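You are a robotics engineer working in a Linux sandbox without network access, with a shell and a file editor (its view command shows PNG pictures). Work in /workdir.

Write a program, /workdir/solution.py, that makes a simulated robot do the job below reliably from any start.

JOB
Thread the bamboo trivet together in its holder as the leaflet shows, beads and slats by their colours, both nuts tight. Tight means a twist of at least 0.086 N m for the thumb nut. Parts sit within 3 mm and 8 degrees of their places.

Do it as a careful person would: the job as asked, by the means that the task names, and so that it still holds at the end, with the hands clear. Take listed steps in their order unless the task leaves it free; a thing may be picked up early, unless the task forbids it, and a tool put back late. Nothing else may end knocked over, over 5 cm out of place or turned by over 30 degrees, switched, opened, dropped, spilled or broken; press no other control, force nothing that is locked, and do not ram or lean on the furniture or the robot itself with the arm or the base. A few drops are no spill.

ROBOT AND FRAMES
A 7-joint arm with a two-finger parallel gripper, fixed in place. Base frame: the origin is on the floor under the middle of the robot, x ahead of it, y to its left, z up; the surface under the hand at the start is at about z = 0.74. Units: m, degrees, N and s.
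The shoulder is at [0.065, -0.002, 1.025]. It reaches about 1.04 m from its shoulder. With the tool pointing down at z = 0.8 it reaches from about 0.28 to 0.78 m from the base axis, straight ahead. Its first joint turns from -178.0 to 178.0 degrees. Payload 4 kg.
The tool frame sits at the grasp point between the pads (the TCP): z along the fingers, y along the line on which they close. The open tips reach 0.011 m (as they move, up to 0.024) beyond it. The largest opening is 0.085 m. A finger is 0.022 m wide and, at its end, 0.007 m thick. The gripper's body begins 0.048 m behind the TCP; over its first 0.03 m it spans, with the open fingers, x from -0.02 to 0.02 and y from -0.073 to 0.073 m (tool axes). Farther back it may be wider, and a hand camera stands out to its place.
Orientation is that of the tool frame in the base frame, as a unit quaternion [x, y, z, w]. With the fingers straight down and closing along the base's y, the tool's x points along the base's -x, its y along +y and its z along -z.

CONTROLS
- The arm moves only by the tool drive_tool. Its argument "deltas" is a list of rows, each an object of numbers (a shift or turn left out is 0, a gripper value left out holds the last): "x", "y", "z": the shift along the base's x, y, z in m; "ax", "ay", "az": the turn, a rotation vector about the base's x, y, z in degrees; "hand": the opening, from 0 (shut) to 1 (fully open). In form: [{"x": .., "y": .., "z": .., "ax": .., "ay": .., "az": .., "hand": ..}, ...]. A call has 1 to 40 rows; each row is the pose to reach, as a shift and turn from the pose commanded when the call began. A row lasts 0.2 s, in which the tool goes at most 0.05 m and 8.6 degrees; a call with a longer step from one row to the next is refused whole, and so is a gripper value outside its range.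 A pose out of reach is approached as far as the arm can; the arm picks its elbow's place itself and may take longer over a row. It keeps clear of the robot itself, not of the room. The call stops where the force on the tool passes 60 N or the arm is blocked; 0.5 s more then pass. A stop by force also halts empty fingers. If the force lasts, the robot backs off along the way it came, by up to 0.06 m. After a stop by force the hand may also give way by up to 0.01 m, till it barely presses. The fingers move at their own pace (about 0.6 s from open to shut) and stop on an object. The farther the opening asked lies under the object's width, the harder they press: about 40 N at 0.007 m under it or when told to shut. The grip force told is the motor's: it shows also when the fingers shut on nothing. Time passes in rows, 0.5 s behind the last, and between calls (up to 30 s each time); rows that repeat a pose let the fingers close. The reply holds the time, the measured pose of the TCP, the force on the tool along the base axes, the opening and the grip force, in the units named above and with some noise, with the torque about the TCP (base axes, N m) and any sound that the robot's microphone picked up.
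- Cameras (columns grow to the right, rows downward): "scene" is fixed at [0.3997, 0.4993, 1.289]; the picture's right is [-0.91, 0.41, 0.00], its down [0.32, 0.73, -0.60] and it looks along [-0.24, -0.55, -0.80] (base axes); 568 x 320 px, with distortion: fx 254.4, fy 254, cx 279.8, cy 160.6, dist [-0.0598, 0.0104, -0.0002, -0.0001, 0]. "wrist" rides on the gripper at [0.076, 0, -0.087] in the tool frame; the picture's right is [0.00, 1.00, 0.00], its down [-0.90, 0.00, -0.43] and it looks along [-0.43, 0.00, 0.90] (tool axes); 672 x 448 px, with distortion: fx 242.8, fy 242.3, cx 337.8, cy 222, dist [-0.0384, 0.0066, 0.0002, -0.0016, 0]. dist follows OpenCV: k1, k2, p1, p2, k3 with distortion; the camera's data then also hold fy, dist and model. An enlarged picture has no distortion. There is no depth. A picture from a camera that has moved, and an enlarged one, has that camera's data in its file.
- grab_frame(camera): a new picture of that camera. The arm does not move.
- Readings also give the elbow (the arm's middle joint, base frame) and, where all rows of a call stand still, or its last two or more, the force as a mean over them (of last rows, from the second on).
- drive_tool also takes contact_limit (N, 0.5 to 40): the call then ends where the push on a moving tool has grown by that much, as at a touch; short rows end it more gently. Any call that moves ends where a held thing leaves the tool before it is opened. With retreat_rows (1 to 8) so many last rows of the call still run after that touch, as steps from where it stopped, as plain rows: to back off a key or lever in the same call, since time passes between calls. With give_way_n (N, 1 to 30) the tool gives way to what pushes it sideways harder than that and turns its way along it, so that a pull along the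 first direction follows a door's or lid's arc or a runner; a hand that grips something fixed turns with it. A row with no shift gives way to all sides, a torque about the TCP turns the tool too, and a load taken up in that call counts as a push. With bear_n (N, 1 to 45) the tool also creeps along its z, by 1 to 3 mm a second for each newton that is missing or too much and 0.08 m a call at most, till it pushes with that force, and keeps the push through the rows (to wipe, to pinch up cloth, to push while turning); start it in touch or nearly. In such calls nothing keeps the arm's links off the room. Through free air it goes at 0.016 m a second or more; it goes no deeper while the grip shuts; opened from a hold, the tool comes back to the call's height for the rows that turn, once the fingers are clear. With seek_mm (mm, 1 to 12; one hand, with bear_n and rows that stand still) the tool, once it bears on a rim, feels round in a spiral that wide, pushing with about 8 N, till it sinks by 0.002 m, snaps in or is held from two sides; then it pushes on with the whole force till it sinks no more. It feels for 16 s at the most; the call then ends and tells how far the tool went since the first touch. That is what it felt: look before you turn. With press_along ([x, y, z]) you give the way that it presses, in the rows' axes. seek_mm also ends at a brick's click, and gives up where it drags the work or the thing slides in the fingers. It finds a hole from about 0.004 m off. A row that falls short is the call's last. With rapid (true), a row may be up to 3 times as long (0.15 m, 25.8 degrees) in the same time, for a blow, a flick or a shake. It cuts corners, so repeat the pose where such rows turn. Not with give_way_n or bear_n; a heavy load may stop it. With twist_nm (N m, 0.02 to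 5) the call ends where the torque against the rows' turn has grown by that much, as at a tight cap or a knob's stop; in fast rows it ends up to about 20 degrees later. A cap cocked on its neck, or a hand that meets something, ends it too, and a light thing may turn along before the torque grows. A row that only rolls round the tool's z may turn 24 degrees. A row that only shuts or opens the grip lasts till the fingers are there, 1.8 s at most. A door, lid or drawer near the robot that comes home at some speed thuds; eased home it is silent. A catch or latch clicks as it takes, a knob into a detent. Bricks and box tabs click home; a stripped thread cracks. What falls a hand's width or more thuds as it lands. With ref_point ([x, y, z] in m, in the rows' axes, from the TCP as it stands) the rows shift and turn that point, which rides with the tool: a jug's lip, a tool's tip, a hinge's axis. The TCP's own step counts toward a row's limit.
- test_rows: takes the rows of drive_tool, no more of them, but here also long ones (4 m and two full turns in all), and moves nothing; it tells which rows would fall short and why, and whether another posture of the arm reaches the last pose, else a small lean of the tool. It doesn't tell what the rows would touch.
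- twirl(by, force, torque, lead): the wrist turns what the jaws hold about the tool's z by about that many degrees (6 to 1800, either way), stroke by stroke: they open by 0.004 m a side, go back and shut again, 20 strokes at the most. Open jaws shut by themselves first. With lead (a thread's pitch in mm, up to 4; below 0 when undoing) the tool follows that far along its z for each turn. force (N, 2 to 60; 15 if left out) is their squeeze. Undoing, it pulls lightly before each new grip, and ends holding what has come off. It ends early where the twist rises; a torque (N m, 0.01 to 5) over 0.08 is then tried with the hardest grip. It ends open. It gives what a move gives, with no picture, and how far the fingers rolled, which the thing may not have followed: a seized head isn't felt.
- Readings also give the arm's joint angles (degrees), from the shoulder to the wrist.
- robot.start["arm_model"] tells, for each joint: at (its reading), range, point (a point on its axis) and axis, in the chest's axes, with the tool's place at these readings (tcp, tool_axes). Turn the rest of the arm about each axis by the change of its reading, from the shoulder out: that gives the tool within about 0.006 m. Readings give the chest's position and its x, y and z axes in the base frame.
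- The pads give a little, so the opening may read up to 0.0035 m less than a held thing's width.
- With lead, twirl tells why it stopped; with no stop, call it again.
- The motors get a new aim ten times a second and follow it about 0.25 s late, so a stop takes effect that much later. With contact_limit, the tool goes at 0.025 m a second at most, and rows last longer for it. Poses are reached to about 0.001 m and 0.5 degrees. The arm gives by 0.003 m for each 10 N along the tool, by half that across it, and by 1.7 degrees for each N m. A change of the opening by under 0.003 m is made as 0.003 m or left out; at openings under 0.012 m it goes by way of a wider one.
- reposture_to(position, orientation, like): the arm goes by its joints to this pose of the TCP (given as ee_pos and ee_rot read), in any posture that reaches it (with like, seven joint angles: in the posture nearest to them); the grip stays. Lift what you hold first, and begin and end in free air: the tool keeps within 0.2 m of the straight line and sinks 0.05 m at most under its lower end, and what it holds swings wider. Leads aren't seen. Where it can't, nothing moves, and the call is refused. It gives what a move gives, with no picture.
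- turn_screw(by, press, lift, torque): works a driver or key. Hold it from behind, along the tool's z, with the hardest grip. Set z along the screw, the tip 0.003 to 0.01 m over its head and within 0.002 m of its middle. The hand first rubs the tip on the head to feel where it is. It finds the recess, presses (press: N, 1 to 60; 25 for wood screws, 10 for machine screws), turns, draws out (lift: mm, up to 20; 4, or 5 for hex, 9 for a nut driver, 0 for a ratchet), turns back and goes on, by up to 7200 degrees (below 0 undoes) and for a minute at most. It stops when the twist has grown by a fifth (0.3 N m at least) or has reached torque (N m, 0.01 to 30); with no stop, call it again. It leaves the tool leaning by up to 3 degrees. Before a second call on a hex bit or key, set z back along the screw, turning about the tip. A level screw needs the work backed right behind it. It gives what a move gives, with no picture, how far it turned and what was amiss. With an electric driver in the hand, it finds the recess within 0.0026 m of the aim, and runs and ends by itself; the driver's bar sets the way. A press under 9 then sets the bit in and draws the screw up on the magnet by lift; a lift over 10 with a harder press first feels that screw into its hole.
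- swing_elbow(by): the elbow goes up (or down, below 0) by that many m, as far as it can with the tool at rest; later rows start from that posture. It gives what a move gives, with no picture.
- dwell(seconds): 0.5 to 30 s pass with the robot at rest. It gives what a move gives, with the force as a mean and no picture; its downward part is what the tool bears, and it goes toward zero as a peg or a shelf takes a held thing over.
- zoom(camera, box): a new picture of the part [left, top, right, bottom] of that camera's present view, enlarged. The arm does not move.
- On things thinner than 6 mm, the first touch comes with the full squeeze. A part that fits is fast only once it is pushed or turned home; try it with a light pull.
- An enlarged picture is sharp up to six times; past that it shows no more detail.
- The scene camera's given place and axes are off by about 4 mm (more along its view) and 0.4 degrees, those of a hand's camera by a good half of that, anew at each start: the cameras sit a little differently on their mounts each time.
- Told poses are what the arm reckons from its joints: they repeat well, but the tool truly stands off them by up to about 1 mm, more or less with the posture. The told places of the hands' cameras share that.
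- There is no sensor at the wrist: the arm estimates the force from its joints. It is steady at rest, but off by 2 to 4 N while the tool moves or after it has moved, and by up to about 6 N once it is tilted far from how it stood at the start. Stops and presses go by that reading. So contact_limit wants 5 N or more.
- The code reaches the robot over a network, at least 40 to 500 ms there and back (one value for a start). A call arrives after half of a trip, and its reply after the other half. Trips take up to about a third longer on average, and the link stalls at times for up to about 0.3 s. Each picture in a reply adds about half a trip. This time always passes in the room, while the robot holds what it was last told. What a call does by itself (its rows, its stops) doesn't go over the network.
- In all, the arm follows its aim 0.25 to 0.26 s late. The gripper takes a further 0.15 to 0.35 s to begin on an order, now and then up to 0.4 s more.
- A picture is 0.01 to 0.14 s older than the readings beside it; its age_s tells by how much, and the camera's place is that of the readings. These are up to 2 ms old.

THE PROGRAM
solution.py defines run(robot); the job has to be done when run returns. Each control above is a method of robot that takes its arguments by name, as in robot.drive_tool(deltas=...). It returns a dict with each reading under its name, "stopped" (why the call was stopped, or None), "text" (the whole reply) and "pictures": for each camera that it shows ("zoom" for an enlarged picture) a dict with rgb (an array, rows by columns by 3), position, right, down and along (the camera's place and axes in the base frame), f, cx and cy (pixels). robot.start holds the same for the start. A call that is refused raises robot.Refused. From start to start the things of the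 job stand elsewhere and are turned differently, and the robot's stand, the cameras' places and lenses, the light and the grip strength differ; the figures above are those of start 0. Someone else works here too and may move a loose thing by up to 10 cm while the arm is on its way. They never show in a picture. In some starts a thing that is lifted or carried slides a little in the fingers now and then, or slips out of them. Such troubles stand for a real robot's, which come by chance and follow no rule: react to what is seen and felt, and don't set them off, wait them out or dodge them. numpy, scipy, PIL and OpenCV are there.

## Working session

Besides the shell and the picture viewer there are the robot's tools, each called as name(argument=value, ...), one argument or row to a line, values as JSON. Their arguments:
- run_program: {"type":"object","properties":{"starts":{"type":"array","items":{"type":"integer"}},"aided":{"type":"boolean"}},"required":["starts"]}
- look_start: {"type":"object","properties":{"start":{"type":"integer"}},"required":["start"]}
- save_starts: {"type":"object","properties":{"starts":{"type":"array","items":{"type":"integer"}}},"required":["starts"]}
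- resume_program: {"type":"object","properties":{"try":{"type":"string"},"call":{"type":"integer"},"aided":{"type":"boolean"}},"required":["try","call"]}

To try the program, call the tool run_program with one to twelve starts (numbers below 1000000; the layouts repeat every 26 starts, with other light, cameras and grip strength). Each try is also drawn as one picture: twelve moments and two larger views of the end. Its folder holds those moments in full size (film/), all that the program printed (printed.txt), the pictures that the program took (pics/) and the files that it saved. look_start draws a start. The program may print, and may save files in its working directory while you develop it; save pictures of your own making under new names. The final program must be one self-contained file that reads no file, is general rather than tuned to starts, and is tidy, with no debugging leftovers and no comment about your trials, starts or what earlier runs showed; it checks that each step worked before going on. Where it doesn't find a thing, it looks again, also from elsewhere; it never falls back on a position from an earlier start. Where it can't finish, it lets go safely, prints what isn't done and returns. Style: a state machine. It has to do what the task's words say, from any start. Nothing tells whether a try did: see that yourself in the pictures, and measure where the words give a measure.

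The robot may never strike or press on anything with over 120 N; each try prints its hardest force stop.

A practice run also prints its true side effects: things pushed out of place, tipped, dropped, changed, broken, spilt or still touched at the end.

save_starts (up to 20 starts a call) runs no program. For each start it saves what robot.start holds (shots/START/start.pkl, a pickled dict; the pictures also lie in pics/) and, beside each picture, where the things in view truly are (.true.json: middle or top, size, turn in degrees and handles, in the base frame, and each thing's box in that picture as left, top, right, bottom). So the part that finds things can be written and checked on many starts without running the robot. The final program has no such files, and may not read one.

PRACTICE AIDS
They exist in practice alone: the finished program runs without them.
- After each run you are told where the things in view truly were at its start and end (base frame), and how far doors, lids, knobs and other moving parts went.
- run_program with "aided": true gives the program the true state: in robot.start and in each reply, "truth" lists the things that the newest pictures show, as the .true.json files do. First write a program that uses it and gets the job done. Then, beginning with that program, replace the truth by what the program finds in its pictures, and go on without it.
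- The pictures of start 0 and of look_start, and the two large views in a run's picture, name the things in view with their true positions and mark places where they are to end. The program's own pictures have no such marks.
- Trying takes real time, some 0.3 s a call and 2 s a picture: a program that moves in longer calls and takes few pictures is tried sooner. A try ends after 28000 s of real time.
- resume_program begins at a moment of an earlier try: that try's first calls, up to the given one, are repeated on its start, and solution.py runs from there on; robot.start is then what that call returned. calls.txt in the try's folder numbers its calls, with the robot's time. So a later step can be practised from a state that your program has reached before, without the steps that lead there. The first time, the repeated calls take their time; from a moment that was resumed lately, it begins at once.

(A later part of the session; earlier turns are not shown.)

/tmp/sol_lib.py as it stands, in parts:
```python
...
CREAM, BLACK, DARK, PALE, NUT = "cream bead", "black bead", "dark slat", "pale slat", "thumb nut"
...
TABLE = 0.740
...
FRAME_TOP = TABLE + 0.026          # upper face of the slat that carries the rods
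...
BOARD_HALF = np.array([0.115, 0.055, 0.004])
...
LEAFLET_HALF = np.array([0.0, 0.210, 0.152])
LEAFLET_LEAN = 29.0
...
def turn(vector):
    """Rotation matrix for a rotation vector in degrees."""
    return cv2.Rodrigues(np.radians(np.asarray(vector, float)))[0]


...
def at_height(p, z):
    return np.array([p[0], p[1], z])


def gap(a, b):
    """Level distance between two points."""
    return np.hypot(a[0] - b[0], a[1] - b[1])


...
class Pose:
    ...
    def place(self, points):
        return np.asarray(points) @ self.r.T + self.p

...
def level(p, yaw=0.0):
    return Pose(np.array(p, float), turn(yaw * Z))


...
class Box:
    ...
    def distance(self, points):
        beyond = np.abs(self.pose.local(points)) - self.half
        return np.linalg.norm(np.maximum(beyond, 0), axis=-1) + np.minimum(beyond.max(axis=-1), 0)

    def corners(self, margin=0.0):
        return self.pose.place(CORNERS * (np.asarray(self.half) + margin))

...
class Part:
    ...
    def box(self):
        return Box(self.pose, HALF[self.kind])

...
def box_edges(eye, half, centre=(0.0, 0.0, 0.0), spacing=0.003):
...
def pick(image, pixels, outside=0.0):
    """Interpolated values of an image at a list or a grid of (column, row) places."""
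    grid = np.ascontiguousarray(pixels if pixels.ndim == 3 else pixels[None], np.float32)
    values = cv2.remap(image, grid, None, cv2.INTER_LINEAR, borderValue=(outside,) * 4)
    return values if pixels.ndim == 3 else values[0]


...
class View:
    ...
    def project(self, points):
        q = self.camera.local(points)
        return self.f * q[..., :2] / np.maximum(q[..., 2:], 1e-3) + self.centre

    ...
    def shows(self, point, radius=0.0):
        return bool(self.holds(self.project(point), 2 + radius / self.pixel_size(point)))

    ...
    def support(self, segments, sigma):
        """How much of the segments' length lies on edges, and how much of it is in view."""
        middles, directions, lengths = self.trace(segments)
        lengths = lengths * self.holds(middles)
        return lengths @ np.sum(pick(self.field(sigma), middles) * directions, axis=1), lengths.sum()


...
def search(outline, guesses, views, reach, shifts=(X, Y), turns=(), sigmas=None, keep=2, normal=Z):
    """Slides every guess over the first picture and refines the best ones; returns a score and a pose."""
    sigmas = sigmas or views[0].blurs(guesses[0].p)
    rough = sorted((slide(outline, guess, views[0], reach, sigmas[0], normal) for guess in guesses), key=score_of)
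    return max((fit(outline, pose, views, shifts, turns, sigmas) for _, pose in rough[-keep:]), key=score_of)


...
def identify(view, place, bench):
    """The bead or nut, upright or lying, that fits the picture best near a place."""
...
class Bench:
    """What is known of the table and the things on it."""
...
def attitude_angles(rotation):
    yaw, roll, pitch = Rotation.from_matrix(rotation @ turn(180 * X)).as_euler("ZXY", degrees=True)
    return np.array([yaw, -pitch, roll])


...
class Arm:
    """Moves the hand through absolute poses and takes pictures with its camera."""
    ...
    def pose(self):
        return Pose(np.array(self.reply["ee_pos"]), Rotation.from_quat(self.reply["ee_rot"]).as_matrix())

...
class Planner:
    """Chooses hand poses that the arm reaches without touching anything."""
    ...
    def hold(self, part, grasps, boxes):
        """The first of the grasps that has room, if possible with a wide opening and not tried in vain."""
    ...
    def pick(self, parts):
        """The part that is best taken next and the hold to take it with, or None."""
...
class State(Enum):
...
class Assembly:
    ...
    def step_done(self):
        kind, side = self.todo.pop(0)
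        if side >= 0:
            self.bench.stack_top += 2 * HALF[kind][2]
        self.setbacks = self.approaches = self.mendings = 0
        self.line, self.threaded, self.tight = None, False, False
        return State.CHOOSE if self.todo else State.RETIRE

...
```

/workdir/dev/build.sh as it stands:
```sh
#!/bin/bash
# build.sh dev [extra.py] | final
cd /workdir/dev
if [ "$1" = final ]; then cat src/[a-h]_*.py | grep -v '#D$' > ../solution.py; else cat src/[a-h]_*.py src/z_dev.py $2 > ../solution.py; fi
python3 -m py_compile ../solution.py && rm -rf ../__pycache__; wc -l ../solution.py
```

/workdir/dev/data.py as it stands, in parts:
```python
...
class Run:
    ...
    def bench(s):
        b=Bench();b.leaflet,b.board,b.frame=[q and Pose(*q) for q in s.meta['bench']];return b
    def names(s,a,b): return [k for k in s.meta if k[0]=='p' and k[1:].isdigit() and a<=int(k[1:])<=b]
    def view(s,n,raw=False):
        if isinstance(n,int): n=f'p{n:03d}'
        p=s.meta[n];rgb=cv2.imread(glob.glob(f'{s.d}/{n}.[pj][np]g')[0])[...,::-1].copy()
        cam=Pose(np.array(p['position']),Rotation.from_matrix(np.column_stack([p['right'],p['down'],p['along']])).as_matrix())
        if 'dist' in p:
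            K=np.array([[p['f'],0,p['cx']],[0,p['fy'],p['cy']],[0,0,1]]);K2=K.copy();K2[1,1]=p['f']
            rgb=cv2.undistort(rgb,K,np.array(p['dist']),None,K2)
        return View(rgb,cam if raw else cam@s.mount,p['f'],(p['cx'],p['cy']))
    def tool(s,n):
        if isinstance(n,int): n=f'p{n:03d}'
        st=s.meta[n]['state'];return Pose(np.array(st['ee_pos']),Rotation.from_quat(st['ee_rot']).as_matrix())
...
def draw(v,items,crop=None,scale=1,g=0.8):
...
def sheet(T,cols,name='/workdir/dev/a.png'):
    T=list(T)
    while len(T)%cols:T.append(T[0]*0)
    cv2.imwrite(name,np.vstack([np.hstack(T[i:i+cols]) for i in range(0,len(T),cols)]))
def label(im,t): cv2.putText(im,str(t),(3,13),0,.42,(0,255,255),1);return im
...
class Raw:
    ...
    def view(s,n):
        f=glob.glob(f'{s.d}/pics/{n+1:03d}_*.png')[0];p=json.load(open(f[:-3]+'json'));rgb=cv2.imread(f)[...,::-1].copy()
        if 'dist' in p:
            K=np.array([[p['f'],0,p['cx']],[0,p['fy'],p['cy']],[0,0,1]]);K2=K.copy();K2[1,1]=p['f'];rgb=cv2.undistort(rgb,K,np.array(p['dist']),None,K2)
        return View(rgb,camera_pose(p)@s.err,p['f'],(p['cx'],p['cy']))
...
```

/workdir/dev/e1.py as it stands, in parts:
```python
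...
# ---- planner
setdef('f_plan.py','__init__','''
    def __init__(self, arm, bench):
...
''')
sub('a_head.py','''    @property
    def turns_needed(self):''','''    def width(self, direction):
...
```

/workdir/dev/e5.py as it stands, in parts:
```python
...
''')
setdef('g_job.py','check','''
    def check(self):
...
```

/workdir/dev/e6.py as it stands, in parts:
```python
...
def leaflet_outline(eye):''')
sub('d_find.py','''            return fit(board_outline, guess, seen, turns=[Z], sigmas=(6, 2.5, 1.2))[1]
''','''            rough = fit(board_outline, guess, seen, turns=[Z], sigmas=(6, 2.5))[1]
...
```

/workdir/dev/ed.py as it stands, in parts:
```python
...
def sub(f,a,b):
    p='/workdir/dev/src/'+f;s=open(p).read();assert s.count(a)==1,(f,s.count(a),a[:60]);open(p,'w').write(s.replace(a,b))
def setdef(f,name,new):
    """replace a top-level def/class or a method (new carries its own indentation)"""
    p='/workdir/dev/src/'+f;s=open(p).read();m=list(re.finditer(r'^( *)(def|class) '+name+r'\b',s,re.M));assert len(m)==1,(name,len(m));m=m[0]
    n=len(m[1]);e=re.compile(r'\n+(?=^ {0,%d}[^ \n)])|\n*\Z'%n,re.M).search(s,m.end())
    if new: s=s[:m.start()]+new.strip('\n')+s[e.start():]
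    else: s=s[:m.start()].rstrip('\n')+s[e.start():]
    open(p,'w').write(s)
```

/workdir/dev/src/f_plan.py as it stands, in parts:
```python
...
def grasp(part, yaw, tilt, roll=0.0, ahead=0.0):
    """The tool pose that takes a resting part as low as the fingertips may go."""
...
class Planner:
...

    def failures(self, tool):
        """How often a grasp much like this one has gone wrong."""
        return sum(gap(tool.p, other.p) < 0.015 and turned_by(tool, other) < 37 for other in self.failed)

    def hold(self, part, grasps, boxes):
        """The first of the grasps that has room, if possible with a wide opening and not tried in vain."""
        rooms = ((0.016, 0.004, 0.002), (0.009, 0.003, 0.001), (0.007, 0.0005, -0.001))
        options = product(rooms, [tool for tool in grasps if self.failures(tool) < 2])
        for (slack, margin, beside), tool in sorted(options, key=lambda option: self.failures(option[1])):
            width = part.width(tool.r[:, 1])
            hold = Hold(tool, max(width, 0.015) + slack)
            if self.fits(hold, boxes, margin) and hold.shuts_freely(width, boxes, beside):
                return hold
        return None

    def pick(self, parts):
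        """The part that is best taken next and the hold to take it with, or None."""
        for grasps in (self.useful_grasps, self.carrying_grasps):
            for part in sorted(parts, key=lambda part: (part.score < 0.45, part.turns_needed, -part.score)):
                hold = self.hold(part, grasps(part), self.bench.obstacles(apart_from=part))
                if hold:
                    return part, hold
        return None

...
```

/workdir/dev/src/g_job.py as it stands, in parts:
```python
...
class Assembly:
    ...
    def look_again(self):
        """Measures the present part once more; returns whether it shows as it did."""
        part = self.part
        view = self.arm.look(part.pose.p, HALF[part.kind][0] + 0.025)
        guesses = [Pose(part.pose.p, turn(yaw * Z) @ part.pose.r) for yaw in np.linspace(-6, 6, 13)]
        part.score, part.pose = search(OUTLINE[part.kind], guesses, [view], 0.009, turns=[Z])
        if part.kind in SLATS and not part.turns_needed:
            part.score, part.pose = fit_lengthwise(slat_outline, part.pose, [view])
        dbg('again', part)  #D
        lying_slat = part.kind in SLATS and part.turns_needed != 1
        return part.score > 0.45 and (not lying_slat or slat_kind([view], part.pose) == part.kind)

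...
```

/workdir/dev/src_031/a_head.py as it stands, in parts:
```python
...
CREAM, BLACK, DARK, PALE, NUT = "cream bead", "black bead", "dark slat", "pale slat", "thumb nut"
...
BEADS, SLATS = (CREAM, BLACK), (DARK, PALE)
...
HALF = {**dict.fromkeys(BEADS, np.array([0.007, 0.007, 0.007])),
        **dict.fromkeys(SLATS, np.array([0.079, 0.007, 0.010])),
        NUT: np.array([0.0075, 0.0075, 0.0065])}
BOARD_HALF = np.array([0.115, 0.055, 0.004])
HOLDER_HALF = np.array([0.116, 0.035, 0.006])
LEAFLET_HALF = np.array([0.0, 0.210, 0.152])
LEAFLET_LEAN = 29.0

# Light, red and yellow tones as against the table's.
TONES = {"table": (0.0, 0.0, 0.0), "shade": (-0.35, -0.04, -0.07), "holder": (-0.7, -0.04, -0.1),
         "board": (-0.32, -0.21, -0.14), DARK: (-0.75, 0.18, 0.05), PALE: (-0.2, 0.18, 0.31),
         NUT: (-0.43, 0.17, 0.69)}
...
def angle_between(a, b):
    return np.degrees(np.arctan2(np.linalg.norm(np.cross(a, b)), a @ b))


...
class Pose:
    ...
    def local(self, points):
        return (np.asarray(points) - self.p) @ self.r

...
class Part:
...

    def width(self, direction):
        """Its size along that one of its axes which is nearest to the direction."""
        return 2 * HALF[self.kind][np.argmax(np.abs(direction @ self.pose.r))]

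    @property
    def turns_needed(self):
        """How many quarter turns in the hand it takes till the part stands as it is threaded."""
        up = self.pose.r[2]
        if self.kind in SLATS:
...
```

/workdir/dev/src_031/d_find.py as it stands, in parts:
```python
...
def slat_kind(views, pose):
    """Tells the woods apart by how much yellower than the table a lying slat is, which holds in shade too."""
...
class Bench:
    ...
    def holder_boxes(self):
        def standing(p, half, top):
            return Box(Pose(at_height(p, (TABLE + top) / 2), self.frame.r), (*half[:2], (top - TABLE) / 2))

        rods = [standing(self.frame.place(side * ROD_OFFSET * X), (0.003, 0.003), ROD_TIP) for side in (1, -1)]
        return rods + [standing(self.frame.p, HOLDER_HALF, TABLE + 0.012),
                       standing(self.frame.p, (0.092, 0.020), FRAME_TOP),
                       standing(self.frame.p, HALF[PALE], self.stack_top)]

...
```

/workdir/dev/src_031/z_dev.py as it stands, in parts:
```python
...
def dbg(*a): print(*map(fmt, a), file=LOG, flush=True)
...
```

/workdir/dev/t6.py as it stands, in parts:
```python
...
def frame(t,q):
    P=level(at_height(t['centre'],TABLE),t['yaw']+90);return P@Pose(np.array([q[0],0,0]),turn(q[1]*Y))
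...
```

```bash
cd /workdir/dev; sed -n '1,/class Raw/p' data.py | cut -c1-260; python3 - <<'EOF'
import re,cv2,numpy as np
L=open('../runs/036_start3012/log.txt').read().split('\n')
i=next(i for i,l in enumerate(L) if l.startswith('again <pale slat [267.8'))
n=int(re.search(r'#(\d+)',L[i-1])[1]);print(n)
a=cv2.imread(f'../runs/036_start3012/p{n:03d}.jpg')
b=cv2.imread('../runs/036_start3018/film.png')[600:1000,660:1260];c=cv2.imread('../runs/036_start3024/film.png')[600:1000,660:1260]
cv2.imwrite('a.png',np.hstack([cv2.resize(x,(480,320)) for x in (a,b,c)]))
EOF
```

```text
import glob,pickle,cv2,numpy as np,os
G={'__name__':'sol'}
import types,sys
def lib(files='[a-h]_*'):
    m=types.ModuleType('sol');sys.modules['sol']=m
    src=''.join(open(f).read() for f in sorted(glob.glob(f'/workdir/dev/src/{files}.py')))
    open('/tmp/sol_lib.py','w').write(src)
    exec(compile(src,'/tmp/sol_lib.py','exec'),m.__dict__);return m
S=lib()
globals().update({k:v for k,v in S.__dict__.items() if not k.startswith('__')})
RUNS=sorted(glob.glob('/workdir/runs/01[23]_*'),key=lambda d:int(d.split('start')[-1]))
class Run:
    def __init__(s,d):
        if not d.startswith('/'): d=glob.glob(f'/workdir/runs/{d}')[0]
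        s.d=d;s.n=int(d.split('start')[-1]);s.meta=pickle.load(open(d+'/data.pkl','rb'));s.mount=Pose(np.zeros(3),np.eye(3))
        s.known=pickle.load(open(d+'/known.pkl','rb')) if os.path.exists(d+'/known.pkl') else []
        if os.path.exists('/workdir/dev/mounts.pkl'):
            m=pickle.load(open('/workdir/dev/mounts.pkl','rb')).get(s.n)
            if m: s.mount=Pose(*m)
        if 'mount' in s.meta: s.mount=Pose(*s.meta['mount'])
    def bench(s):
        b=Bench();b.leaflet,b.board,b.frame=[q and Pose(*q) for q in s.meta['bench']];return b
    def names(s,a,b): return [k for k in s.meta if k[0]=='p' and k[1:].isdigit() and a<=int(k[1:])<=b]
    def view(s,n,raw=False):
        if isinstance(n,int): n=f'p{n:03d}'
        p=s.meta[n];rgb=cv2.imread(glob.glob(f'{s.d}/{n}.[pj][np]g')[0])[...,::-1].copy()
        cam=Pose(np.array(p['position']),Rotation.from_matrix(np.column_stack([p['right'],p['down'],p['along']])).as_matrix())
        if 'dist' in p:
            K=np.array([[p['f'],0,p['cx']],[0,p['fy'],p['cy']],[0,0,1]]);K2=K.copy();K2[1,1]=p['f']
            rgb=cv2.undistort(rgb,K,np.array(p['dist']),None,K2)
        return View(rgb,cam if raw else cam@s.mount,p['f'],(p['cx'],p['cy']))
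    def tool(s,n):
        if isinstance(n,int): n=f'p{n:03d}'
        st=s.meta[n]['state'];return Pose(np.array(st['ee_pos']),Rotation.from_quat(st['ee_rot']).as_matrix())
    def things(s,name): return [t for t in s.known if name in t['name']]
def draw(v,items,crop=None,scale=1,g=0.8):
    im=cv2.resize((255*(v.rgb[...,::-1]/255.)**g).astype(np.uint8),None,fx=scale,fy=scale,interpolation=cv2.INTER_CUBIC)
    for it in items:
        o,pose=it[:2];col=it[2] if len(it)>2 else (0,255,0)
        for a,b in (v.project(pose.place(o(pose.local(v.camera.p))))+.5)*scale-.5:
            a,b=a+(b-a)*.3,a+(b-a)*.7
            if abs(a).max()<1e4: cv2.line(im,tuple((a*16).astype(int)),tuple((b*16).astype(int)),col,1,cv2.LINE_AA,4)
    if crop:
        c=v.project(items[0][1].p)*scale;im=cv2.getRectSubPix(im,crop,tuple(map(float,np.round(c))))
    return im
def sheet(T,cols,name='/workdir/dev/a.png'):
    T=list(T)
    while len(T)%cols:T.append(T[0]*0)
    cv2.imwrite(name,np.vstack([np.hstack(T[i:i+cols]) for i in range(0,len(T),cols)]))
def label(im,t): cv2.putText(im,str(t),(3,13),0,.42,(0,255,255),1);return im
np.set_printoptions(precision=2,suppress=True,linewidth=170)

import json
class Raw:
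495
```

View /workdir/dev/a.png

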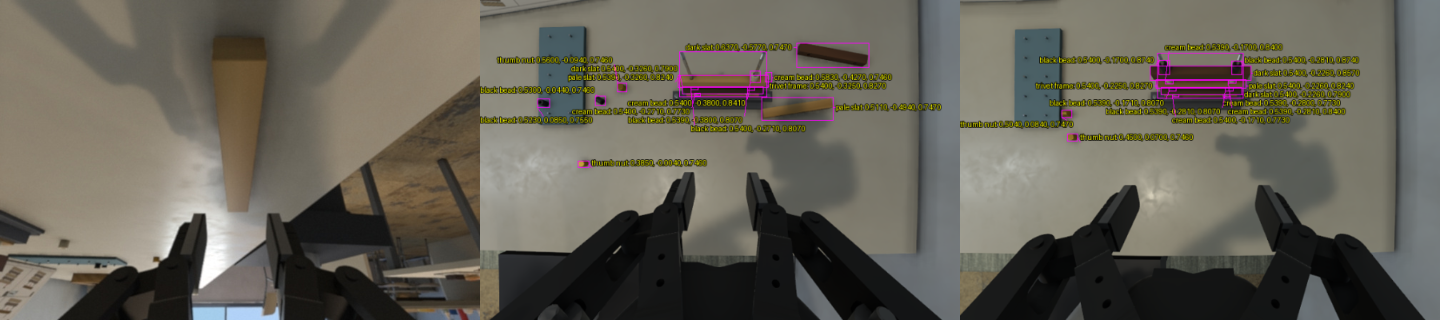

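```bash
cd /workdir/dev; cat > t33.py <<'EOF'
"""share of small parts, resting against something, that have no grasp"""
from data import *
from collections import Counter
import types
rng=np.random.default_rng(1);C=Counter()
arm=Arm(types.SimpleNamespace(start=pickle.load(open('/workdir/shots/2/start.pkl','rb'))))
for trial in range(240):
    b=Bench();fx,fy=rng.choice([.54,.59,.64]),rng.choice([-.125,-.175,-.225,-.275,-.325])
    b.frame=level((fx,fy,FRAME_TOP),90);b.board=level((fx+.05,fy+.38,.744),rng.uniform(-25,25))
    b.leaflet=level((fx+.33,fy+.53,TABLE))@Pose(turn(LEAFLET_LEAN*Y)@Z*LEAFLET_HALF[2]-.095*X,turn(LEAFLET_LEAN*Y))
    b.stack_top=FRAME_TOP+.034*rng.integers(0,5)
    what=['holder','board','slat'][trial%3]
    slat=Part(DARK,level((fx+rng.uniform(-.15,.15),fy-.24,.75),rng.uniform(0,180)));b.parts=[slat]
    fr=Pose(at_height(b.frame.p,.746),b.frame.r)
    T={'holder':[Box(fr,np.array((.092,.035,.006))),Box(fr,np.array((.116,.012,.006)))],'board':[Box(b.board,BOARD_HALF)],'slat':[slat.box]}[what]
    while 1:
        p=Part(CREAM,Pose(at_height(T[0].pose.p+rng.uniform(-.14,.14,3),.747),turn(rng.uniform(0,360)*Z)@turn((90 if trial%4 else 0)*X)))
        d=min(t.distance(at_height(c,.746)) for t in T for c in p.box.corners())
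        if 0<d<.002: break
    b.parts.append(p);pl=Planner(arm,b);ok=pl.pick([p]) is not None
    C[what,p.turns_needed,ok]+=1
print(sorted(C.items()))
EOF
time python3 t33.py
cat > t34.py <<'EOF'
from data import *
import re
T=[]
for s,kind in ((3009,CREAM),(3012,BLACK),(3021,CREAM)):
    r=Run(f'036_start{s}');L=open(r.d+'/log.txt').read().split('\n');b=r.bench()
    for i,l in enumerate(L):
        if l.startswith(f'MISHAP no {kind} was'):
            n=max(int(re.search(r'#(\d+)',x)[1]) for x in L[i-12:i] if '#' in x)
            ks=r.names(n-20,n+(0))
            tr={(tuple(t['centre']),t['tilt']) for k in r.names(n-20,n+90) for t in r.meta[k]['truth'] or [] if t['name']==kind and t['centre'][2]<.77}
            c=np.array(sorted(tr)[0][0]);vs=[v for v in map(r.view,ks) if v.shows(c,.008)]
            res=[(round(p.score,2),p.kind[0],round(gap(p.pose.p,c)*1000)) for v in vs for p in [identify(v,c,b)] if p]
            print(s,n,len(tr),sorted(tr)[0],(c-b.frame.p).round(3),res)
            T+=[label(cv2.getRectSubPix(v.rgb[...,::-1].copy(),(150,150),tuple(map(float,v.project(c)))),f'{s}/{n}') for v in vs[:2]]
sheet(T,6)
EOF
python3 t34.py
```

```text
[(('board', 0, True), 20), (('board', 1, False), 7), (('board', 1, True), 53), (('holder', 0, False), 8), (('holder', 0, True), 12), (('holder', 1, False), 43), (('holder', 1, True), 17), (('slat', 0, False), 4), (('slat', 0, True), 16), (('slat', 1, False), 37), (('slat', 1, True), 23)]
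3009 734 2 ((0.232, -0.266, 0.746), 90) [-0.31  0.01 -0.02] []
3009 757 2 ((0.232, -0.266, 0.746), 90) [-0.31  0.01 -0.02] []
3012 1027 1 ((0.547, 0.171, 0.757), 33) [ 0.01  0.4  -0.01] []
3012 1054 1 ((0.547, 0.171, 0.757), 33) [ 0.01  0.4  -0.01] [(np.float64(0.27), 'b', 6)]
3012 1107 3 ((0.547, 0.171, 0.757), 33) [ 0.01  0.4  -0.01] [(np.float64(-0.05), 'c', 11), (np.float64(0.25), 'b', 2)]
3021 674 3 ((0.374, 0.389, 0.746), 90) [-0.22  0.56 -0.02] []
real	0m48.286s
user	0m48.273s
sys	0m0.076s
```

View /workdir/dev/a.png

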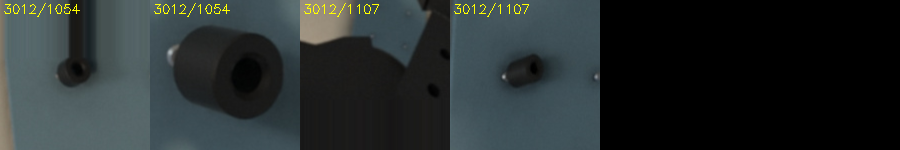

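```bash
cd /workdir/dev; cp -r src src_036; python3 - <<'EOF'
from ed import *
setdef('a_head.py','width','''
    def width(self, direction):
        """Its size between pads that close along the direction; a slat turns square to them."""
        shares = np.abs(direction @ self.pose.r)
        if self.kind in SLATS:
            return 2 * HALF[self.kind][np.argmax(shares)]
        return 2 * HALF[self.kind][1:] @ (np.hypot(*shares[:2]), shares[2])
''')
sub('d_find.py','''        return rods + [standing(self.frame.p, HOLDER_HALF, TABLE + 0.012),
                       standing(self.frame.p, (0.092, 0.020), FRAME_TOP),
                       standing(self.frame.p, HALF[PALE], self.stack_top)]''','''        blocks = HOLDER_BLOCKS + ((HALF[PALE], self.stack_top),)
        return rods + [standing(self.frame.p, half, top) for half, top in blocks]''')
sub('a_head.py','''HOLDER_HALF = np.array([0.116, 0.035, 0.006])
''','')
sub('a_head.py','''LEAFLET_LEAN = 29.0
''','''LEAFLET_LEAN = 29.0

# Half length, half width and top of the holder's lugs, foot and socket.
HOLDER_BLOCKS = (((0.116, 0.014), TABLE + 0.012), ((0.094, 0.035), TABLE + 0.012), ((0.092, 0.020), FRAME_TOP))
''')
sub('f_plan.py','''    def failures(self, tool):''','''    def makeshift_grasps(self, part):
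        """Grasps from any side and with the pads' edge, for a bead or nut that rests against something."""
        options = product((0.003, -0.003, 0.006, -0.006, 0.008, -0.008), (0, 20, -20, 37, -37), range(0, 360, 10))
        return [grasp(part, yaw, tilt, ahead=ahead) for ahead, tilt, yaw in options if part.kind not in SLATS]

    def failures(self, tool):''')
sub('f_plan.py','(self.useful_grasps, self.carrying_grasps):','(self.useful_grasps, self.carrying_grasps, self.makeshift_grasps):')
sub('f_plan.py','''        options = product(rooms, [tool for tool in grasps if self.failures(tool) < 2])
''','''        sound = [tool for tool in grasps if part.kind in SLATS or abs(tool.local(part.pose.p)[0]) < 0.0085]
        options = product(rooms, [tool for tool in sound if self.failures(tool) < 2])
''')
sub('g_job.py','''        lying_slat = part.kind in SLATS and part.turns_needed != 1
        return part.score > 0.45 and (not lying_slat or slat_kind([view], part.pose) == part.kind)''','''        colour_shows = upright_slat and angle_between(view.camera.p - part.pose.p, Z) < 35
        return part.score > 0.45 and (not colour_shows or slat_kind([view], part.pose) == part.kind)''')
sub('g_job.py','''        if part.kind in SLATS and not part.turns_needed:
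            part.score''','''        upright_slat = part.kind in SLATS and not part.turns_needed
        if upright_slat:
            part.score''')
EOF
grep -n HOLDER_HALF src/*; time python3 t33.py; python3 t11.py | grep -c -E "NONE|NOPARK"
cat > t35.py <<'EOF'
from data import *
T=[]
for s in (3018,3024):
    r=Run(f'036_start{s}');b=r.bench()
    v=min((v for v in map(r.view,r.names(5,30)) if v.shows(b.frame.p,.05) and v.f>300),key=lambda v:gap(v.camera.p,b.frame.p))
    T.append(draw(v,[(partial(box_edges,half=np.array(x.half)),x.pose) for x in b.holder_boxes()[2:4]],crop=(600,260)))
sheet(T,2)
EOF
python3 t35.py
```

```text
[(('board', 0, True), 20), (('board', 1, True), 60), (('holder', 0, False), 6), (('holder', 0, True), 14), (('holder', 1, False), 16), (('holder', 1, True), 44), (('slat', 0, False), 5), (('slat', 0, True), 15), (('slat', 1, False), 11), (('slat', 1, True), 49)]
0
real	1m42.641s
user	1m41.225s
sys	0m0.060s
```

View /workdir/dev/a.png

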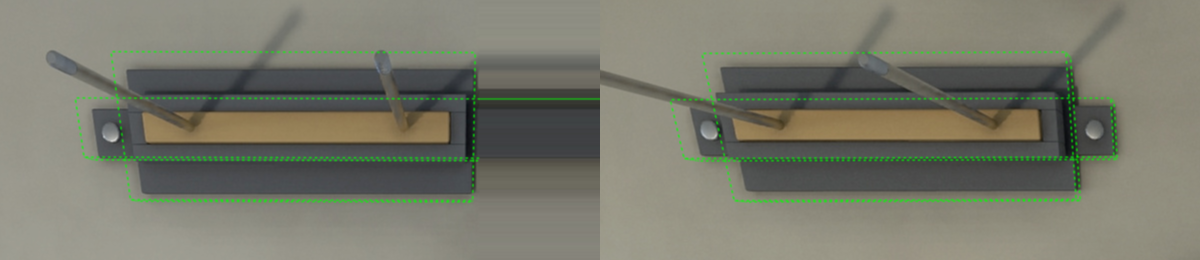

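```bash
cd /workdir/dev; cat > t36.py <<'EOF'
from data import *
V=[]
for s in (3018,3024,3003,3015):
    r=Run(f'036_start{s}');b=r.bench()
    V+=[(v,Pose(at_height(b.frame.p,TABLE),b.frame.r)) for v in map(r.view,r.names(5,330)) if v.shows(b.frame.p,.07) and v.f>300 and v.camera.p[2]<1.12][:5]
print(len(V))
def sc(l,w,h,x0=0):
    t=np.zeros(2)
    for v,f in V:
        for sx in ((1,-1) if x0 else (1,)):
            e=box_edges(f.local(v.camera.p),((l-x0)/2 if x0 else l,w,h/2),np.array((sx*(l+x0)/2 if x0 else 0,0,h/2)))
            t+=v.support(f.place(e),1.2)
    return t[0]/t[1]
for name,L,W,H,x0 in (('foot',range(86,95,1),range(28,36),(2,3,4,5,6,8),0),('lug',range(106,118),range(9,15),(2,3,4,5,6,8),.092),('socket',range(86,94),range(13,21),(16,18,20,22,24,26),0)):
    R=sorted(((round(sc(l/1e3,w/1e3,h/1e3,x0),2),l,w,h) for l in L for w in W for h in H),reverse=True)[:3];print(name,[tuple(map(float,x)) for x in R])
EOF
time python3 t36.py
```

```text
17
foot [(0.49, 94.0, 31.0, 6.0), (0.49, 94.0, 30.0, 5.0), (0.49, 94.0, 30.0, 4.0)]
lug [(0.3, 114.0, 13.0, 5.0), (0.29, 115.0, 13.0, 5.0), (0.29, 115.0, 12.0, 3.0)]
socket [(0.42, 87.0, 17.0, 24.0), (0.41, 88.0, 17.0, 24.0), (0.41, 86.0, 17.0, 24.0)]
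real	0m13.036s
user	0m12.525s
sys	0m0.566s
```

```bash
cd /workdir/dev; python3 - <<'EOF'
from ed import *
sub('a_head.py','(((0.116, 0.014), TABLE + 0.012), ((0.094, 0.035), TABLE + 0.012), ((0.092, 0.020), FRAME_TOP))','(((0.116, 0.014), TABLE + 0.009), ((0.095, 0.032), TABLE + 0.007), ((0.090, 0.019), FRAME_TOP))')
sub('f_plan.py','product((0.003, -0.003, 0.006, -0.006, 0.008, -0.008), (0, 20, -20, 37, -37), range(0, 360, 10))','product((0.003, -0.003, 0.006, -0.006, 0.008, -0.008), (0, 20, -20, 37, -37), range(0, 360, 5))')
EOF
(python3 t33.py > /tmp/t33.txt &) ; cat t27.py; nproc; time python3 t27.py -s 030 2>&1 | cut -c1-200 | tail -14; sleep 45; cat /tmp/t33.txt
```

```text
"""all first surveys against the layout's truth"""
from data import *
import re,time
from multiprocessing import Pool
cv2.setNumThreads(1)
K=pickle.load(open('known.pkl','rb'));SMALL='-s' in sys.argv
def one(d):
    t0=time.time()
    if os.path.exists(d+'/log.txt'):
        r=Run(d);b=r.bench();N=[k for k in r.names(0,40)];w=[i for i,k in enumerate(N) if 'dist' in r.meta[k]][0];views=[r.view(k) for k in N[w+1:w+17]]
        b.frame=find_frame(TopView(views,b.leaflet_boxes()),views)
    else: r=Raw(d);b,views=r.survey()
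    T=K[r.n%26];top=TopView(views,b.leaflet_boxes()+b.holder_boxes())
    b.board=find_board(top,views,b);b.parts=find_slats(top,views,b)
    P=b.parts+(find_small_parts(views,b,b.large_boxes()) if SMALL else [])
    o=d[14:]
    o+=''.join(f" MISS {t['name']} {t['centre']}" for t in T if t['name'] in (HALF if SMALL else SLATS) and not any(p.kind==t['name'] and gap(p.pose.p,t['centre'])<.011 for p in P))
    o+=''.join(f" FALSE {p.kind} {p.pose.p*1000} {p.score:.2f}" for p in P if not any(p.kind==t['name'] and gap(p.pose.p,t['centre'])<.011 for t in T))
    return o+f' {time.time()-t0:.0f}s'
with Pool(2) as p:
    for R in p.imap(one,sorted(sum((glob.glob(f'/workdir/runs/{a}*') for a in sys.argv[1:]),[]))): print(R,end='\n' if 'MISS' in R or 'FALSE' in R else '; ')
2
030_start1047 31s; 030_start1048 38s; 030_start1050 32s; 030_start1051 FALSE cream bead [369.63 208.99 747.  ] 0.35 31s
030_start1052 MISS black bead [0.453, 0.178, 0.755] FALSE cream bead [ 389.67 -255.11  747.  ] 0.33 32s
030_start1053 31s; 030_start1054 30s; 030_start1056 31s; 030_start1057 32s; 030_start1058 FALSE cream bead [ 391.01 -253.58  747.  ] 0.46 FALSE cream bead [ 417.67 -245.4   747.  ] 0.34 31s
030_start1059 26s; 030_start1060 22s; 
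[(('board', 0, True), 20), (('board', 1, True), 60), (('holder', 0, False), 3), (('holder', 0, True), 17), (('holder', 1, False), 7), (('holder', 1, True), 53), (('slat', 0, False), 5), (('slat', 0, True), 15), (('slat', 1, False), 10), (('slat', 1, True), 50)]
real	3m4.169s
user	4m9.413s
sys	0m1.840s
```

```bash
cd /workdir/dev; cp s5.py s6.py; cat >> s6.py <<'EOF'
_setup5 = SETUP
def SETUP(job):
    """practice only: one nut is first turned upside down; fallen beads get a make-believe wall beside them"""
    job.todo = [(NUT, -1)] + [(k, s) for k in (CREAM, BLACK, CREAM) for s in (-1, 1)]
    real, park, parks = with_closed_end, job.park, [0]
    def wrong(nut, view):
        p = real(nut, view); return Pose(p.p, p.r @ turn(180 * X))
    globals()['with_closed_end'] = wrong
    pick, only, wall, walled = job.planner.pick, [None], [], set()
    def tilts():
        r = job.robot.r.grab_frame(camera='wrist')
        return min((round(gap(t['centre'], job.arm.pose.p), 3), t['tilt']) for t in r['truth'] if t['name'] == NUT)
    def park2():
        s = park(); p = job.bench.parts[-1]; only[0] = p.pose.p
        if job.kind == NUT and not p.turns_needed and not parks[0]:
            parks[0] = 1; globals()['with_closed_end'] = real; print(f'nut set down {tilts()}')
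            return State.SURVEY
        return s
    align = job.align
    def align2():
        if job.kind != NUT: only[0] = None; return align()
        print(f'nut held {tilts()}'); park(); only[0] = None; job.step_done(); _setup5(job)
        return State.CHOOSE
    rng, obstacles, take = np.random.default_rng(int(job.robot.start['pictures']['wrist']['rgb'].sum())), job.bench.obstacles, job.take
    def pick2(parts):
        if only[0] is not None: parts = [p for p in parts if gap(p.pose.p, only[0]) < .02] or parts
        if job.kind != NUT and job.setbacks and len(job.todo) not in walled and parts:
            p = max(parts, key=lambda p: (p.score > .5, p.turns_needed)); walled.add(len(job.todo)); only[0] = p.pose.p; parts = [p]
            r = turn(rng.uniform(0, 360) * Z); d = p.width(r[:, 1]) / 2 + .0085
            wall.append(Box(Pose(at_height(p.pose.p + d * r[:, 1], p.pose.p[2] + .003), r), HALF[PALE])); dbg('WALL', p)
        return pick(parts)
    def take2():
        if wall: dbg('EDGE', job.part, job.hold.tool.local(job.part.pose.p) * 1000, attitude_angles(job.hold.tool.r), job.part.width(job.hold.tool.r[:, 1]))
        s = take(); wall.clear(); return s
    job.bench.obstacles = lambda apart_from=None: obstacles(apart_from) + wall
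    job.planner.pick, job.park, job.align, job.take = pick2, park2, align2, take2
EOF
./build.sh dev s6.py
```

```text
1723 ../solution.py
```

run_program(
  starts=[3106,3111,3116,3121],
  aided=true,
)

```text
start 3106: the program ran to its end; ended at 1472 s after 770 calls; force stops 0; side effects: none; picture: runs/037_start3106/film.png
truly, at the start (base frame, m): cream bead middle [0.7, 0.155, 0.747], turned 160.0 degrees; cream bead middle [0.602, 0.147, 0.755], turned 110.0 degrees; dark slat middle [0.54, -0.46, 0.75], turned -82.0 degrees; black bead middle [0.518, 0.095, 0.747], turned 164.0 degrees; black bead middle [0.494, 0.183, 0.755], turned -23.0 degrees; pale slat middle [0.35, -0.258, 0.75], turned 128.0 degrees; cream bead middle [0.56, 0.189, 0.755], turned 10.0 degrees; cream bead middle [0.68, 0.076, 0.747], turned 18.0 degrees; dark slat middle [0.489, -0.446, 0.75], turned -82.0 degrees; black bead middle [0.483, 0.272, 0.755], turned 121.0 degrees; black bead middle [0.453, 0.178, 0.755], turned 148.0 degrees; pale slat middle [0.638, -0.399, 0.75], turned 81.0 degrees; thumb nut middle [0.414, 0.313, 0.747], turned 21.0 degrees; thumb nut middle [0.375, 0.192, 0.747], turned 140.0 degrees; bead board middle [0.504, 0.206, 0.747], turned -113.0 degrees; trivet frame middle [0.54, -0.225, 0.827], turned -90.0 degrees
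truly, at the end (base frame, m): cream bead middle [0.54, -0.17, 0.801], turned -68.0 degrees; cream bead middle [0.54, -0.28, 0.801], turned -44.0 degrees; dark slat middle [0.54, -0.46, 0.75], turned -82.0 degrees; black bead middle [0.54, -0.279, 0.787], turned 138.0 degrees; black bead middle [0.494, 0.183, 0.755], turned -23.0 degrees; pale slat middle [0.35, -0.258, 0.75], turned 128.0 degrees; cream bead middle [0.54, -0.17, 0.773], turned -64.0 degrees; cream bead middle [0.54, -0.279, 0.773], turned 172.0 degrees; dark slat middle [0.489, -0.446, 0.75], turned -82.0 degrees; black bead middle [0.483, 0.272, 0.755], turned 115.0 degrees; black bead middle [0.54, -0.17, 0.787], turned -123.0 degrees; pale slat middle [0.638, -0.399, 0.75], turned 81.0 degrees; thumb nut middle [0.414, 0.313, 0.747], turned 21.0 degrees; thumb nut middle [0.475, 0.331, 0.746], turned -127.0 degrees; trivet frame middle [0.54, -0.225, 0.827], turned -90.0 degrees
nut set down (np.float64(0.029), 180)
nut held (np.float64(0.002), 0)
approach: no cream bead shows where one was seen
The trivet is threaded and both nuts are tight.

start 3111: the program ran to its end; ended at 1151 s after 508 calls; force stops 0; side effects: none; picture: runs/037_start3111/film.png
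truly, at the start (base frame, m): cream bead middle [0.769, 0.172, 0.746], turned -92.0 degrees; cream bead middle [0.79, -0.005, 0.747], turned -53.0 degrees; dark slat middle [0.546, -0.419, 0.75], turned -90.0 degrees; black bead middle [0.64, 0.18, 0.755], turned 0.0 degrees; black bead middle [0.648, 0.121, 0.755], turned -92.0 degrees; pale slat middle [0.37, -0.409, 0.75], turned -159.0 degrees; cream bead middle [0.659, 0.281, 0.747], turned -102.0 degrees; cream bead middle [0.752, 0.135, 0.755], turned -159.0 degrees; dark slat middle [0.635, -0.442, 0.75], turned -96.0 degrees; black bead middle [0.481, 0.214, 0.747], turned 25.0 degrees; black bead middle [0.615, 0.126, 0.755], turned -143.0 degrees; pale slat middle [0.739, -0.333, 0.75], turned -74.0 degrees; thumb nut middle [0.653, 0.235, 0.746], turned -58.0 degrees; thumb nut middle [0.457, -0.011, 0.746], turned -153.0 degrees; bead board middle [0.64, 0.155, 0.747], turned -90.0 degrees; trivet frame middle [0.59, -0.225, 0.827], turned -90.0 degrees
truly, at the end (base frame, m): cream bead middle [0.769, 0.172, 0.746], turned -92.0 degrees; cream bead middle [0.651, -0.12, 0.747], turned -76.0 degrees; dark slat middle [0.546, -0.419, 0.75], turned -90.0 degrees; black bead middle [0.64, 0.18, 0.755], turned 0.0 degrees; black bead middle [0.648, 0.121, 0.755], turned -92.0 degrees; pale slat middle [0.37, -0.409, 0.75], turned -159.0 degrees; cream bead middle [0.591, -0.28, 0.773], turned -109.0 degrees; cream bead middle [0.842, 0.08, 0.746], turned 1.0 degrees; dark slat middle [0.635, -0.442, 0.75], turned -96.0 degrees; black bead middle [0.481, 0.214, 0.747], turned 25.0 degrees; black bead middle [0.615, 0.126, 0.755], turned -143.0 degrees; pale slat middle [0.739, -0.333, 0.75], turned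 -74.0 degrees; thumb nut middle [0.575, 0.28, 0.746], turned 170.0 degrees; thumb nut middle [0.461, -0.039, 0.746], turned 11.0 degrees; trivet frame middle [0.59, -0.225, 0.827], turned -90.0 degrees
nut set down (np.float64(0.014), 180)
nut held (np.float64(0.001), 0)
choose: no cream bead was found within reach
choose: no cream bead was found within reach
choose: no cream bead was found within reach
choose: no cream bead was found within reach
choose: no cream bead was found within reach
choose: no cream bead was found within reach
choose: no cream bead was found within reach
choose: no cream bead was found within reach
choose: no cream bead was found within reach
choose: no cream bead was found within reach
Not done: cream bead, black bead, black bead, cream bead, cream bead.

start 3116: the program ran to its end; ended at 1318 s after 689 calls; force stops 0; side effects: none; picture: runs/037_start3116/film.png
truly, at the start (base frame, m): cream bead middle [0.609, 0.271, 0.747], turned -150.0 degrees; cream bead middle [0.717, 0.013, 0.747], turned -141.0 degrees; dark slat middle [0.569, -0.458, 0.75], turned -81.0 degrees; black bead middle [0.496, 0.279, 0.747], turned 129.0 degrees; black bead middle [0.679, 0.001, 0.747], turned 174.0 degrees; pale slat middle [0.341, -0.352, 0.75], turned 107.0 degrees; cream bead middle [0.594, 0.194, 0.755], turned 147.0 degrees; cream bead middle [0.512, -0.069, 0.747], turned 103.0 degrees; dark slat middle [0.611, -0.243, 0.75], turned -64.0 degrees; black bead middle [0.535, 0.163, 0.755], turned -118.0 degrees; black bead middle [0.545, 0.13, 0.755], turned 0.0 degrees; pale slat middle [0.741, -0.346, 0.75], turned 119.0 degrees; thumb nut middle [0.376, 0.152, 0.746], turned 126.0 degrees; thumb nut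 middle [0.381, 0.09, 0.746], turned 80.0 degrees; trivet frame middle [0.54, -0.225, 0.827], turned -90.0 degrees; bead board middle [0.59, 0.155, 0.747], turned -90.0 degrees
truly, at the end (base frame, m): cream bead middle [0.54, -0.169, 0.773], turned 48.0 degrees; cream bead middle [0.717, 0.013, 0.747], turned -141.0 degrees; dark slat middle [0.569, -0.458, 0.75], turned -81.0 degrees; black bead middle [0.496, 0.279, 0.747], turned 129.0 degrees; black bead middle [0.54, -0.279, 0.787], turned 135.0 degrees; pale slat middle [0.341, -0.352, 0.75], turned 107.0 degrees; cream bead middle [0.54, -0.28, 0.773], turned 112.0 degrees; cream bead middle [0.512, -0.069, 0.747], turned 103.0 degrees; dark slat middle [0.611, -0.243, 0.75], turned -64.0 degrees; black bead middle [0.492, 0.083, 0.746], turned 100.0 degrees; black bead middle [0.548, 0.125, 0.755], turned 2.0 degrees; pale slat middle [0.741, -0.346, 0.75], turned 119.0 degrees; thumb nut middle [0.376, 0.152, 0.746], turned 126.0 degrees; thumb nut middle [0.401, 0.081, 0.746], turned 175.0 degrees; trivet frame middle [0.54, -0.225, 0.827], turned -90.0 degrees
nut held (np.float64(0.0), 180)
take: the fingers did not close on the black bead alone
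choose: no black bead was found within reach
choose: no black bead was found within reach
choose: no black bead was found within reach
choose: no black bead was found within reach
choose: no black bead was found within reach
choose: no black bead was found within reach
choose: no black bead was found within reach
choose: no black bead was found within reach
choose: no black bead was found within reach
Not done: black bead, cream bead, cream bead.

start 3121: the program ran to its end; ended at 1625 s after 928 calls; force stops 0; side effects: none; picture: runs/037_start3121/film.png
truly, at the start (base frame, m): cream bead middle [0.68, 0.305, 0.747], turned -29.0 degrees; cream bead middle [0.813, 0.036, 0.747], turned -71.0 degrees; dark slat middle [0.586, -0.464, 0.75], turned -80.0 degrees; black bead middle [0.71, 0.26, 0.747], turned 62.0 degrees; black bead middle [0.64, 0.13, 0.755], turned 0.0 degrees; pale slat middle [0.418, -0.453, 0.75], turned 151.0 degrees; cream bead middle [0.712, 0.167, 0.755], turned 64.0 degrees; cream bead middle [0.672, 0.108, 0.755], turned 104.0 degrees; dark slat middle [0.647, -0.389, 0.75], turned -98.0 degrees; black bead middle [0.66, 0.234, 0.747], turned -78.0 degrees; black bead middle [0.595, 0.13, 0.755], turned 0.0 degrees; pale slat middle [0.697, -0.568, 0.75], turned -107.0 degrees; thumb nut middle [0.405, 0.095, 0.746], turned -123.0 degrees; thumb nut middle [0.598, 0.041, 0.746], turned 137.0 degrees; trivet frame middle [0.59, -0.225, 0.827], turned -90.0 degrees; bead board middle [0.64, 0.155, 0.747], turned -90.0 degrees
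truly, at the end (base frame, m): cream bead middle [0.591, -0.28, 0.801], turned -12.0 degrees; dark slat middle [0.586, -0.464, 0.75], turned -80.0 degrees; black bead middle [0.591, -0.28, 0.787], turned 96.0 degrees; black bead middle [0.758, 0.068, 0.746], turned -69.0 degrees; pale slat middle [0.418, -0.453, 0.75], turned 151.0 degrees; cream bead middle [0.591, -0.17, 0.773], turned 63.0 degrees; cream bead middle [0.59, -0.28, 0.773], turned 146.0 degrees; dark slat middle [0.647, -0.389, 0.75], turned -98.0 degrees; black bead middle [0.611, 0.274, 0.746], turned 117.0 degrees; black bead middle [0.591, -0.169, 0.787], turned -49.0 degrees; pale slat middle [0.697, -0.568, 0.75], turned -107.0 degrees; thumb nut middle [0.425, 0.08, 0.746], turned 27.0 degrees; thumb nut middle [0.611, 0.073, 0.746], turned 87.0 degrees; trivet frame middle [0.59, -0.225, 0.827], turned -90.0 degrees
nut held (np.float64(0.0), 180)
park: stopped in row 18: the held thing left the tool; the commanded pose is now the measured one
choose: no cream bead was found within reach
choose: no cream bead was found within reach
choose: no cream bead was found within reach
choose: no cream bead was found within reach
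choose: no cream bead was found within reach
choose: no cream bead was found within reach
choose: no cream bead was found within reach
choose: no cream bead was found within reach
choose: no cream bead was found within reach
choose: no cream bead was found within reach
choose: no cream bead was found within reach
choose: no cream bead was found within reach
Not done: cream bead.
```

```bash
cd /workdir/dev; ./build.sh final; grep -h -E "^(EDGE|MISHAP|parking)" ../runs/037*/log.txt | grep -v -E "staged|not on the rods" | sed -E 's/\[[0-9., -]*\] t/t/' | cut -c1-110
```

```text
1602 ../solution.py
parking <thumb nut t0 h9 s1.00> [ 8.68 52.   -0.  ]
parking <thumb nut t1 h159 s1.00> [-21.32 -38.    -0.  ]
parking <thumb nut t0 h-21 s1.00> [-21.32 -38.    -0.  ]
parking <thumb nut t0 h39 s1.00> [38.68 -0.   -0.  ]
EDGE <cream bead t0 h0 s0.72> [-8.  -0.  19.3] [-130.   -0.   -0.] 0.014
parking <cream bead t0 h-174 s1.00> [ 5.52  0.   -0.  ]
EDGE <cream bead t0 h0 s0.59> [-3.31  0.   26.21] [100.97  52.     0.  ] 0.014
parking <cream bead t0 h-172 s1.00> [ 8.25 52.   -0.  ]
EDGE <black bead t0 h0 s0.69> [-8.   0.  19.3] [45.  0.  0.] 0.014
parking <black bead t0 h-170 s1.00> [ 9.52  0.   -0.  ]
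EDGE <black bead t1 h59 s0.75> [-6.  -0.  19.3] [-80.82  -0.    -0.  ] 0.01972
parking <black bead t1 h-160 s1.00> [19.92  0.   -0.  ]
parking <black bead t0 h-100 s1.00> [79.92 52.   -0.  ]
MISHAP no cream bead shows where one was seen
EDGE <cream bead t0 h0 s0.88> [-6.47 -0.   21.52] [-71.66  37.    -0.  ] 0.014
parking <cream bead t0 h-84 s1.00> [ 95.54 -38.     0.  ]
EDGE <cream bead t0 h0 s0.62> [-6.  -0.  19.3] [-22.46  -0.     0.  ] 0.014
parking <cream bead t0 h7 s1.00> [ 7.02 -0.   -0.  ]
parking <thumb nut t1 h57 s1.00> [57.21 52.   -0.  ]
parking <thumb nut t1 h-65 s1.00> [115.26 -38.    -0.  ]
parking <thumb nut t0 h-155 s1.00> [25.26 52.    0.  ]
parking <thumb nut t1 h-94 s1.00> [ 86.33 -38.     0.  ]
parking <thumb nut t0 h29 s1.00> [28.52 -0.   -0.  ]
EDGE <cream bead t0 h0 s0.82> [-6.47  0.   21.52] [25.08 37.   -0.  ] 0.014
MISHAP no cream bead was found within reach
MISHAP no cream bead was found within reach
MISHAP no cream bead was found within reach
MISHAP no cream bead was found within reach
MISHAP no cream bead was found within reach
MISHAP no cream bead was found within reach
MISHAP no cream bead was found within reach
MISHAP no cream bead was found within reach
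MISHAP no cream bead was found within reach
MISHAP no cream bead was found within reach
parking <thumb nut t1 h77 s1.00> [77.24 52.    0.  ]
parking <thumb nut t0 h-167 s1.00> [13.34 -0.   -0.  ]
EDGE <cream bead t0 h0 s0.65> [-8.  -0.  19.3] [60.  0. -0.] 0.014
parking <cream bead t0 h-152 s1.00> [27.55 -0.   -0.  ]
EDGE <cream bead t1 h118 s0.68> [-3.87 -0.   25.49] [117.93  52.    -0.  ] 0.014
parking <cream bead t0 h66 s1.00> [ 65.83 -38.    -0.  ]
EDGE <black bead t0 h0 s0.63> [ 6.  -0.  19.3] [50.29  0.   -0.  ] 0.014
parking <black bead t0 h1 s1.00> [ 0.51  0.   -0.  ]
EDGE <black bead t1 h164 s0.72> [ 3.44 -0.   24.25] [24.54 20.    0.  ] 0.01975
MISHAP the fingers did not close on the black bead alone
MISHAP no black bead was found within reach
MISHAP no black bead was found within reach
MISHAP no black bead was found within reach
MISHAP no black bead was found within reach
MISHAP no black bead was found within reach
MISHAP no black bead was found within reach
MISHAP no black bead was found within reach
MISHAP no black bead was found within reach
MISHAP no black bead was found within reach
parking <thumb nut t1 h-114 s1.00> [ 65.78 -38.    -0.  ]
parking <thumb nut t1 h76 s1.00> [76. 52. -0.]
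parking <thumb nut t0 h0 s1.00> [12.32 -0.   -0.  ]
EDGE <cream bead t0 h0 s0.68> [-8.   0.  19.3] [-15.  -0.   0.] 0.014
parking <cream bead t0 h5 s1.00> [ 5.1  0.  -0. ]
EDGE <cream bead t0 h0 s0.63> [ 4.02 -0.   24.46] [25. 20. -0.] 0.014
parking <cream bead t0 h-175 s1.00> [ 5.12 20.    0.  ]
EDGE <black bead t0 h0 s0.70> [ 6.   0.  19.3] [ 1.68 -0.   -0.  ] 0.014
parking <black bead t0 h0 s1.00> [22.52 -0.    0.  ]
EDGE <black bead t1 h98 s0.77> [-6.  -0.  19.3] [29.93 -0.    0.  ] 0.01821
parking <black bead t1 h95 s1.00> [ 4.73 -0.   -0.  ]
parking <black bead t0 h95 s1.00> [ 94.91 -38.     0.  ]
MISHAP stopped in row 18: the held thing left the tool; the commanded pose is now the measured one
EDGE <cream bead t0 h0 s0.63> [-3.31 -0.   26.21] [-37.29  52.    -0.  ] 0.014
parking <cream bead t0 h3 s1.00> [ 2.59 52.   -0.  ]
MISHAP no cream bead was found within reach
MISHAP no cream bead was found within reach
MISHAP no cream bead was found within reach
MISHAP no cream bead was found within reach
MISHAP no cream bead was found within reach
MISHAP no cream bead was found within reach
MISHAP no cream bead was found within reach
MISHAP no cream bead was found within reach
MISHAP no cream bead was found within reach
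MISHAP no cream bead was found within reach
MISHAP no cream bead was found within reach
MISHAP no cream bead was found within reach
```

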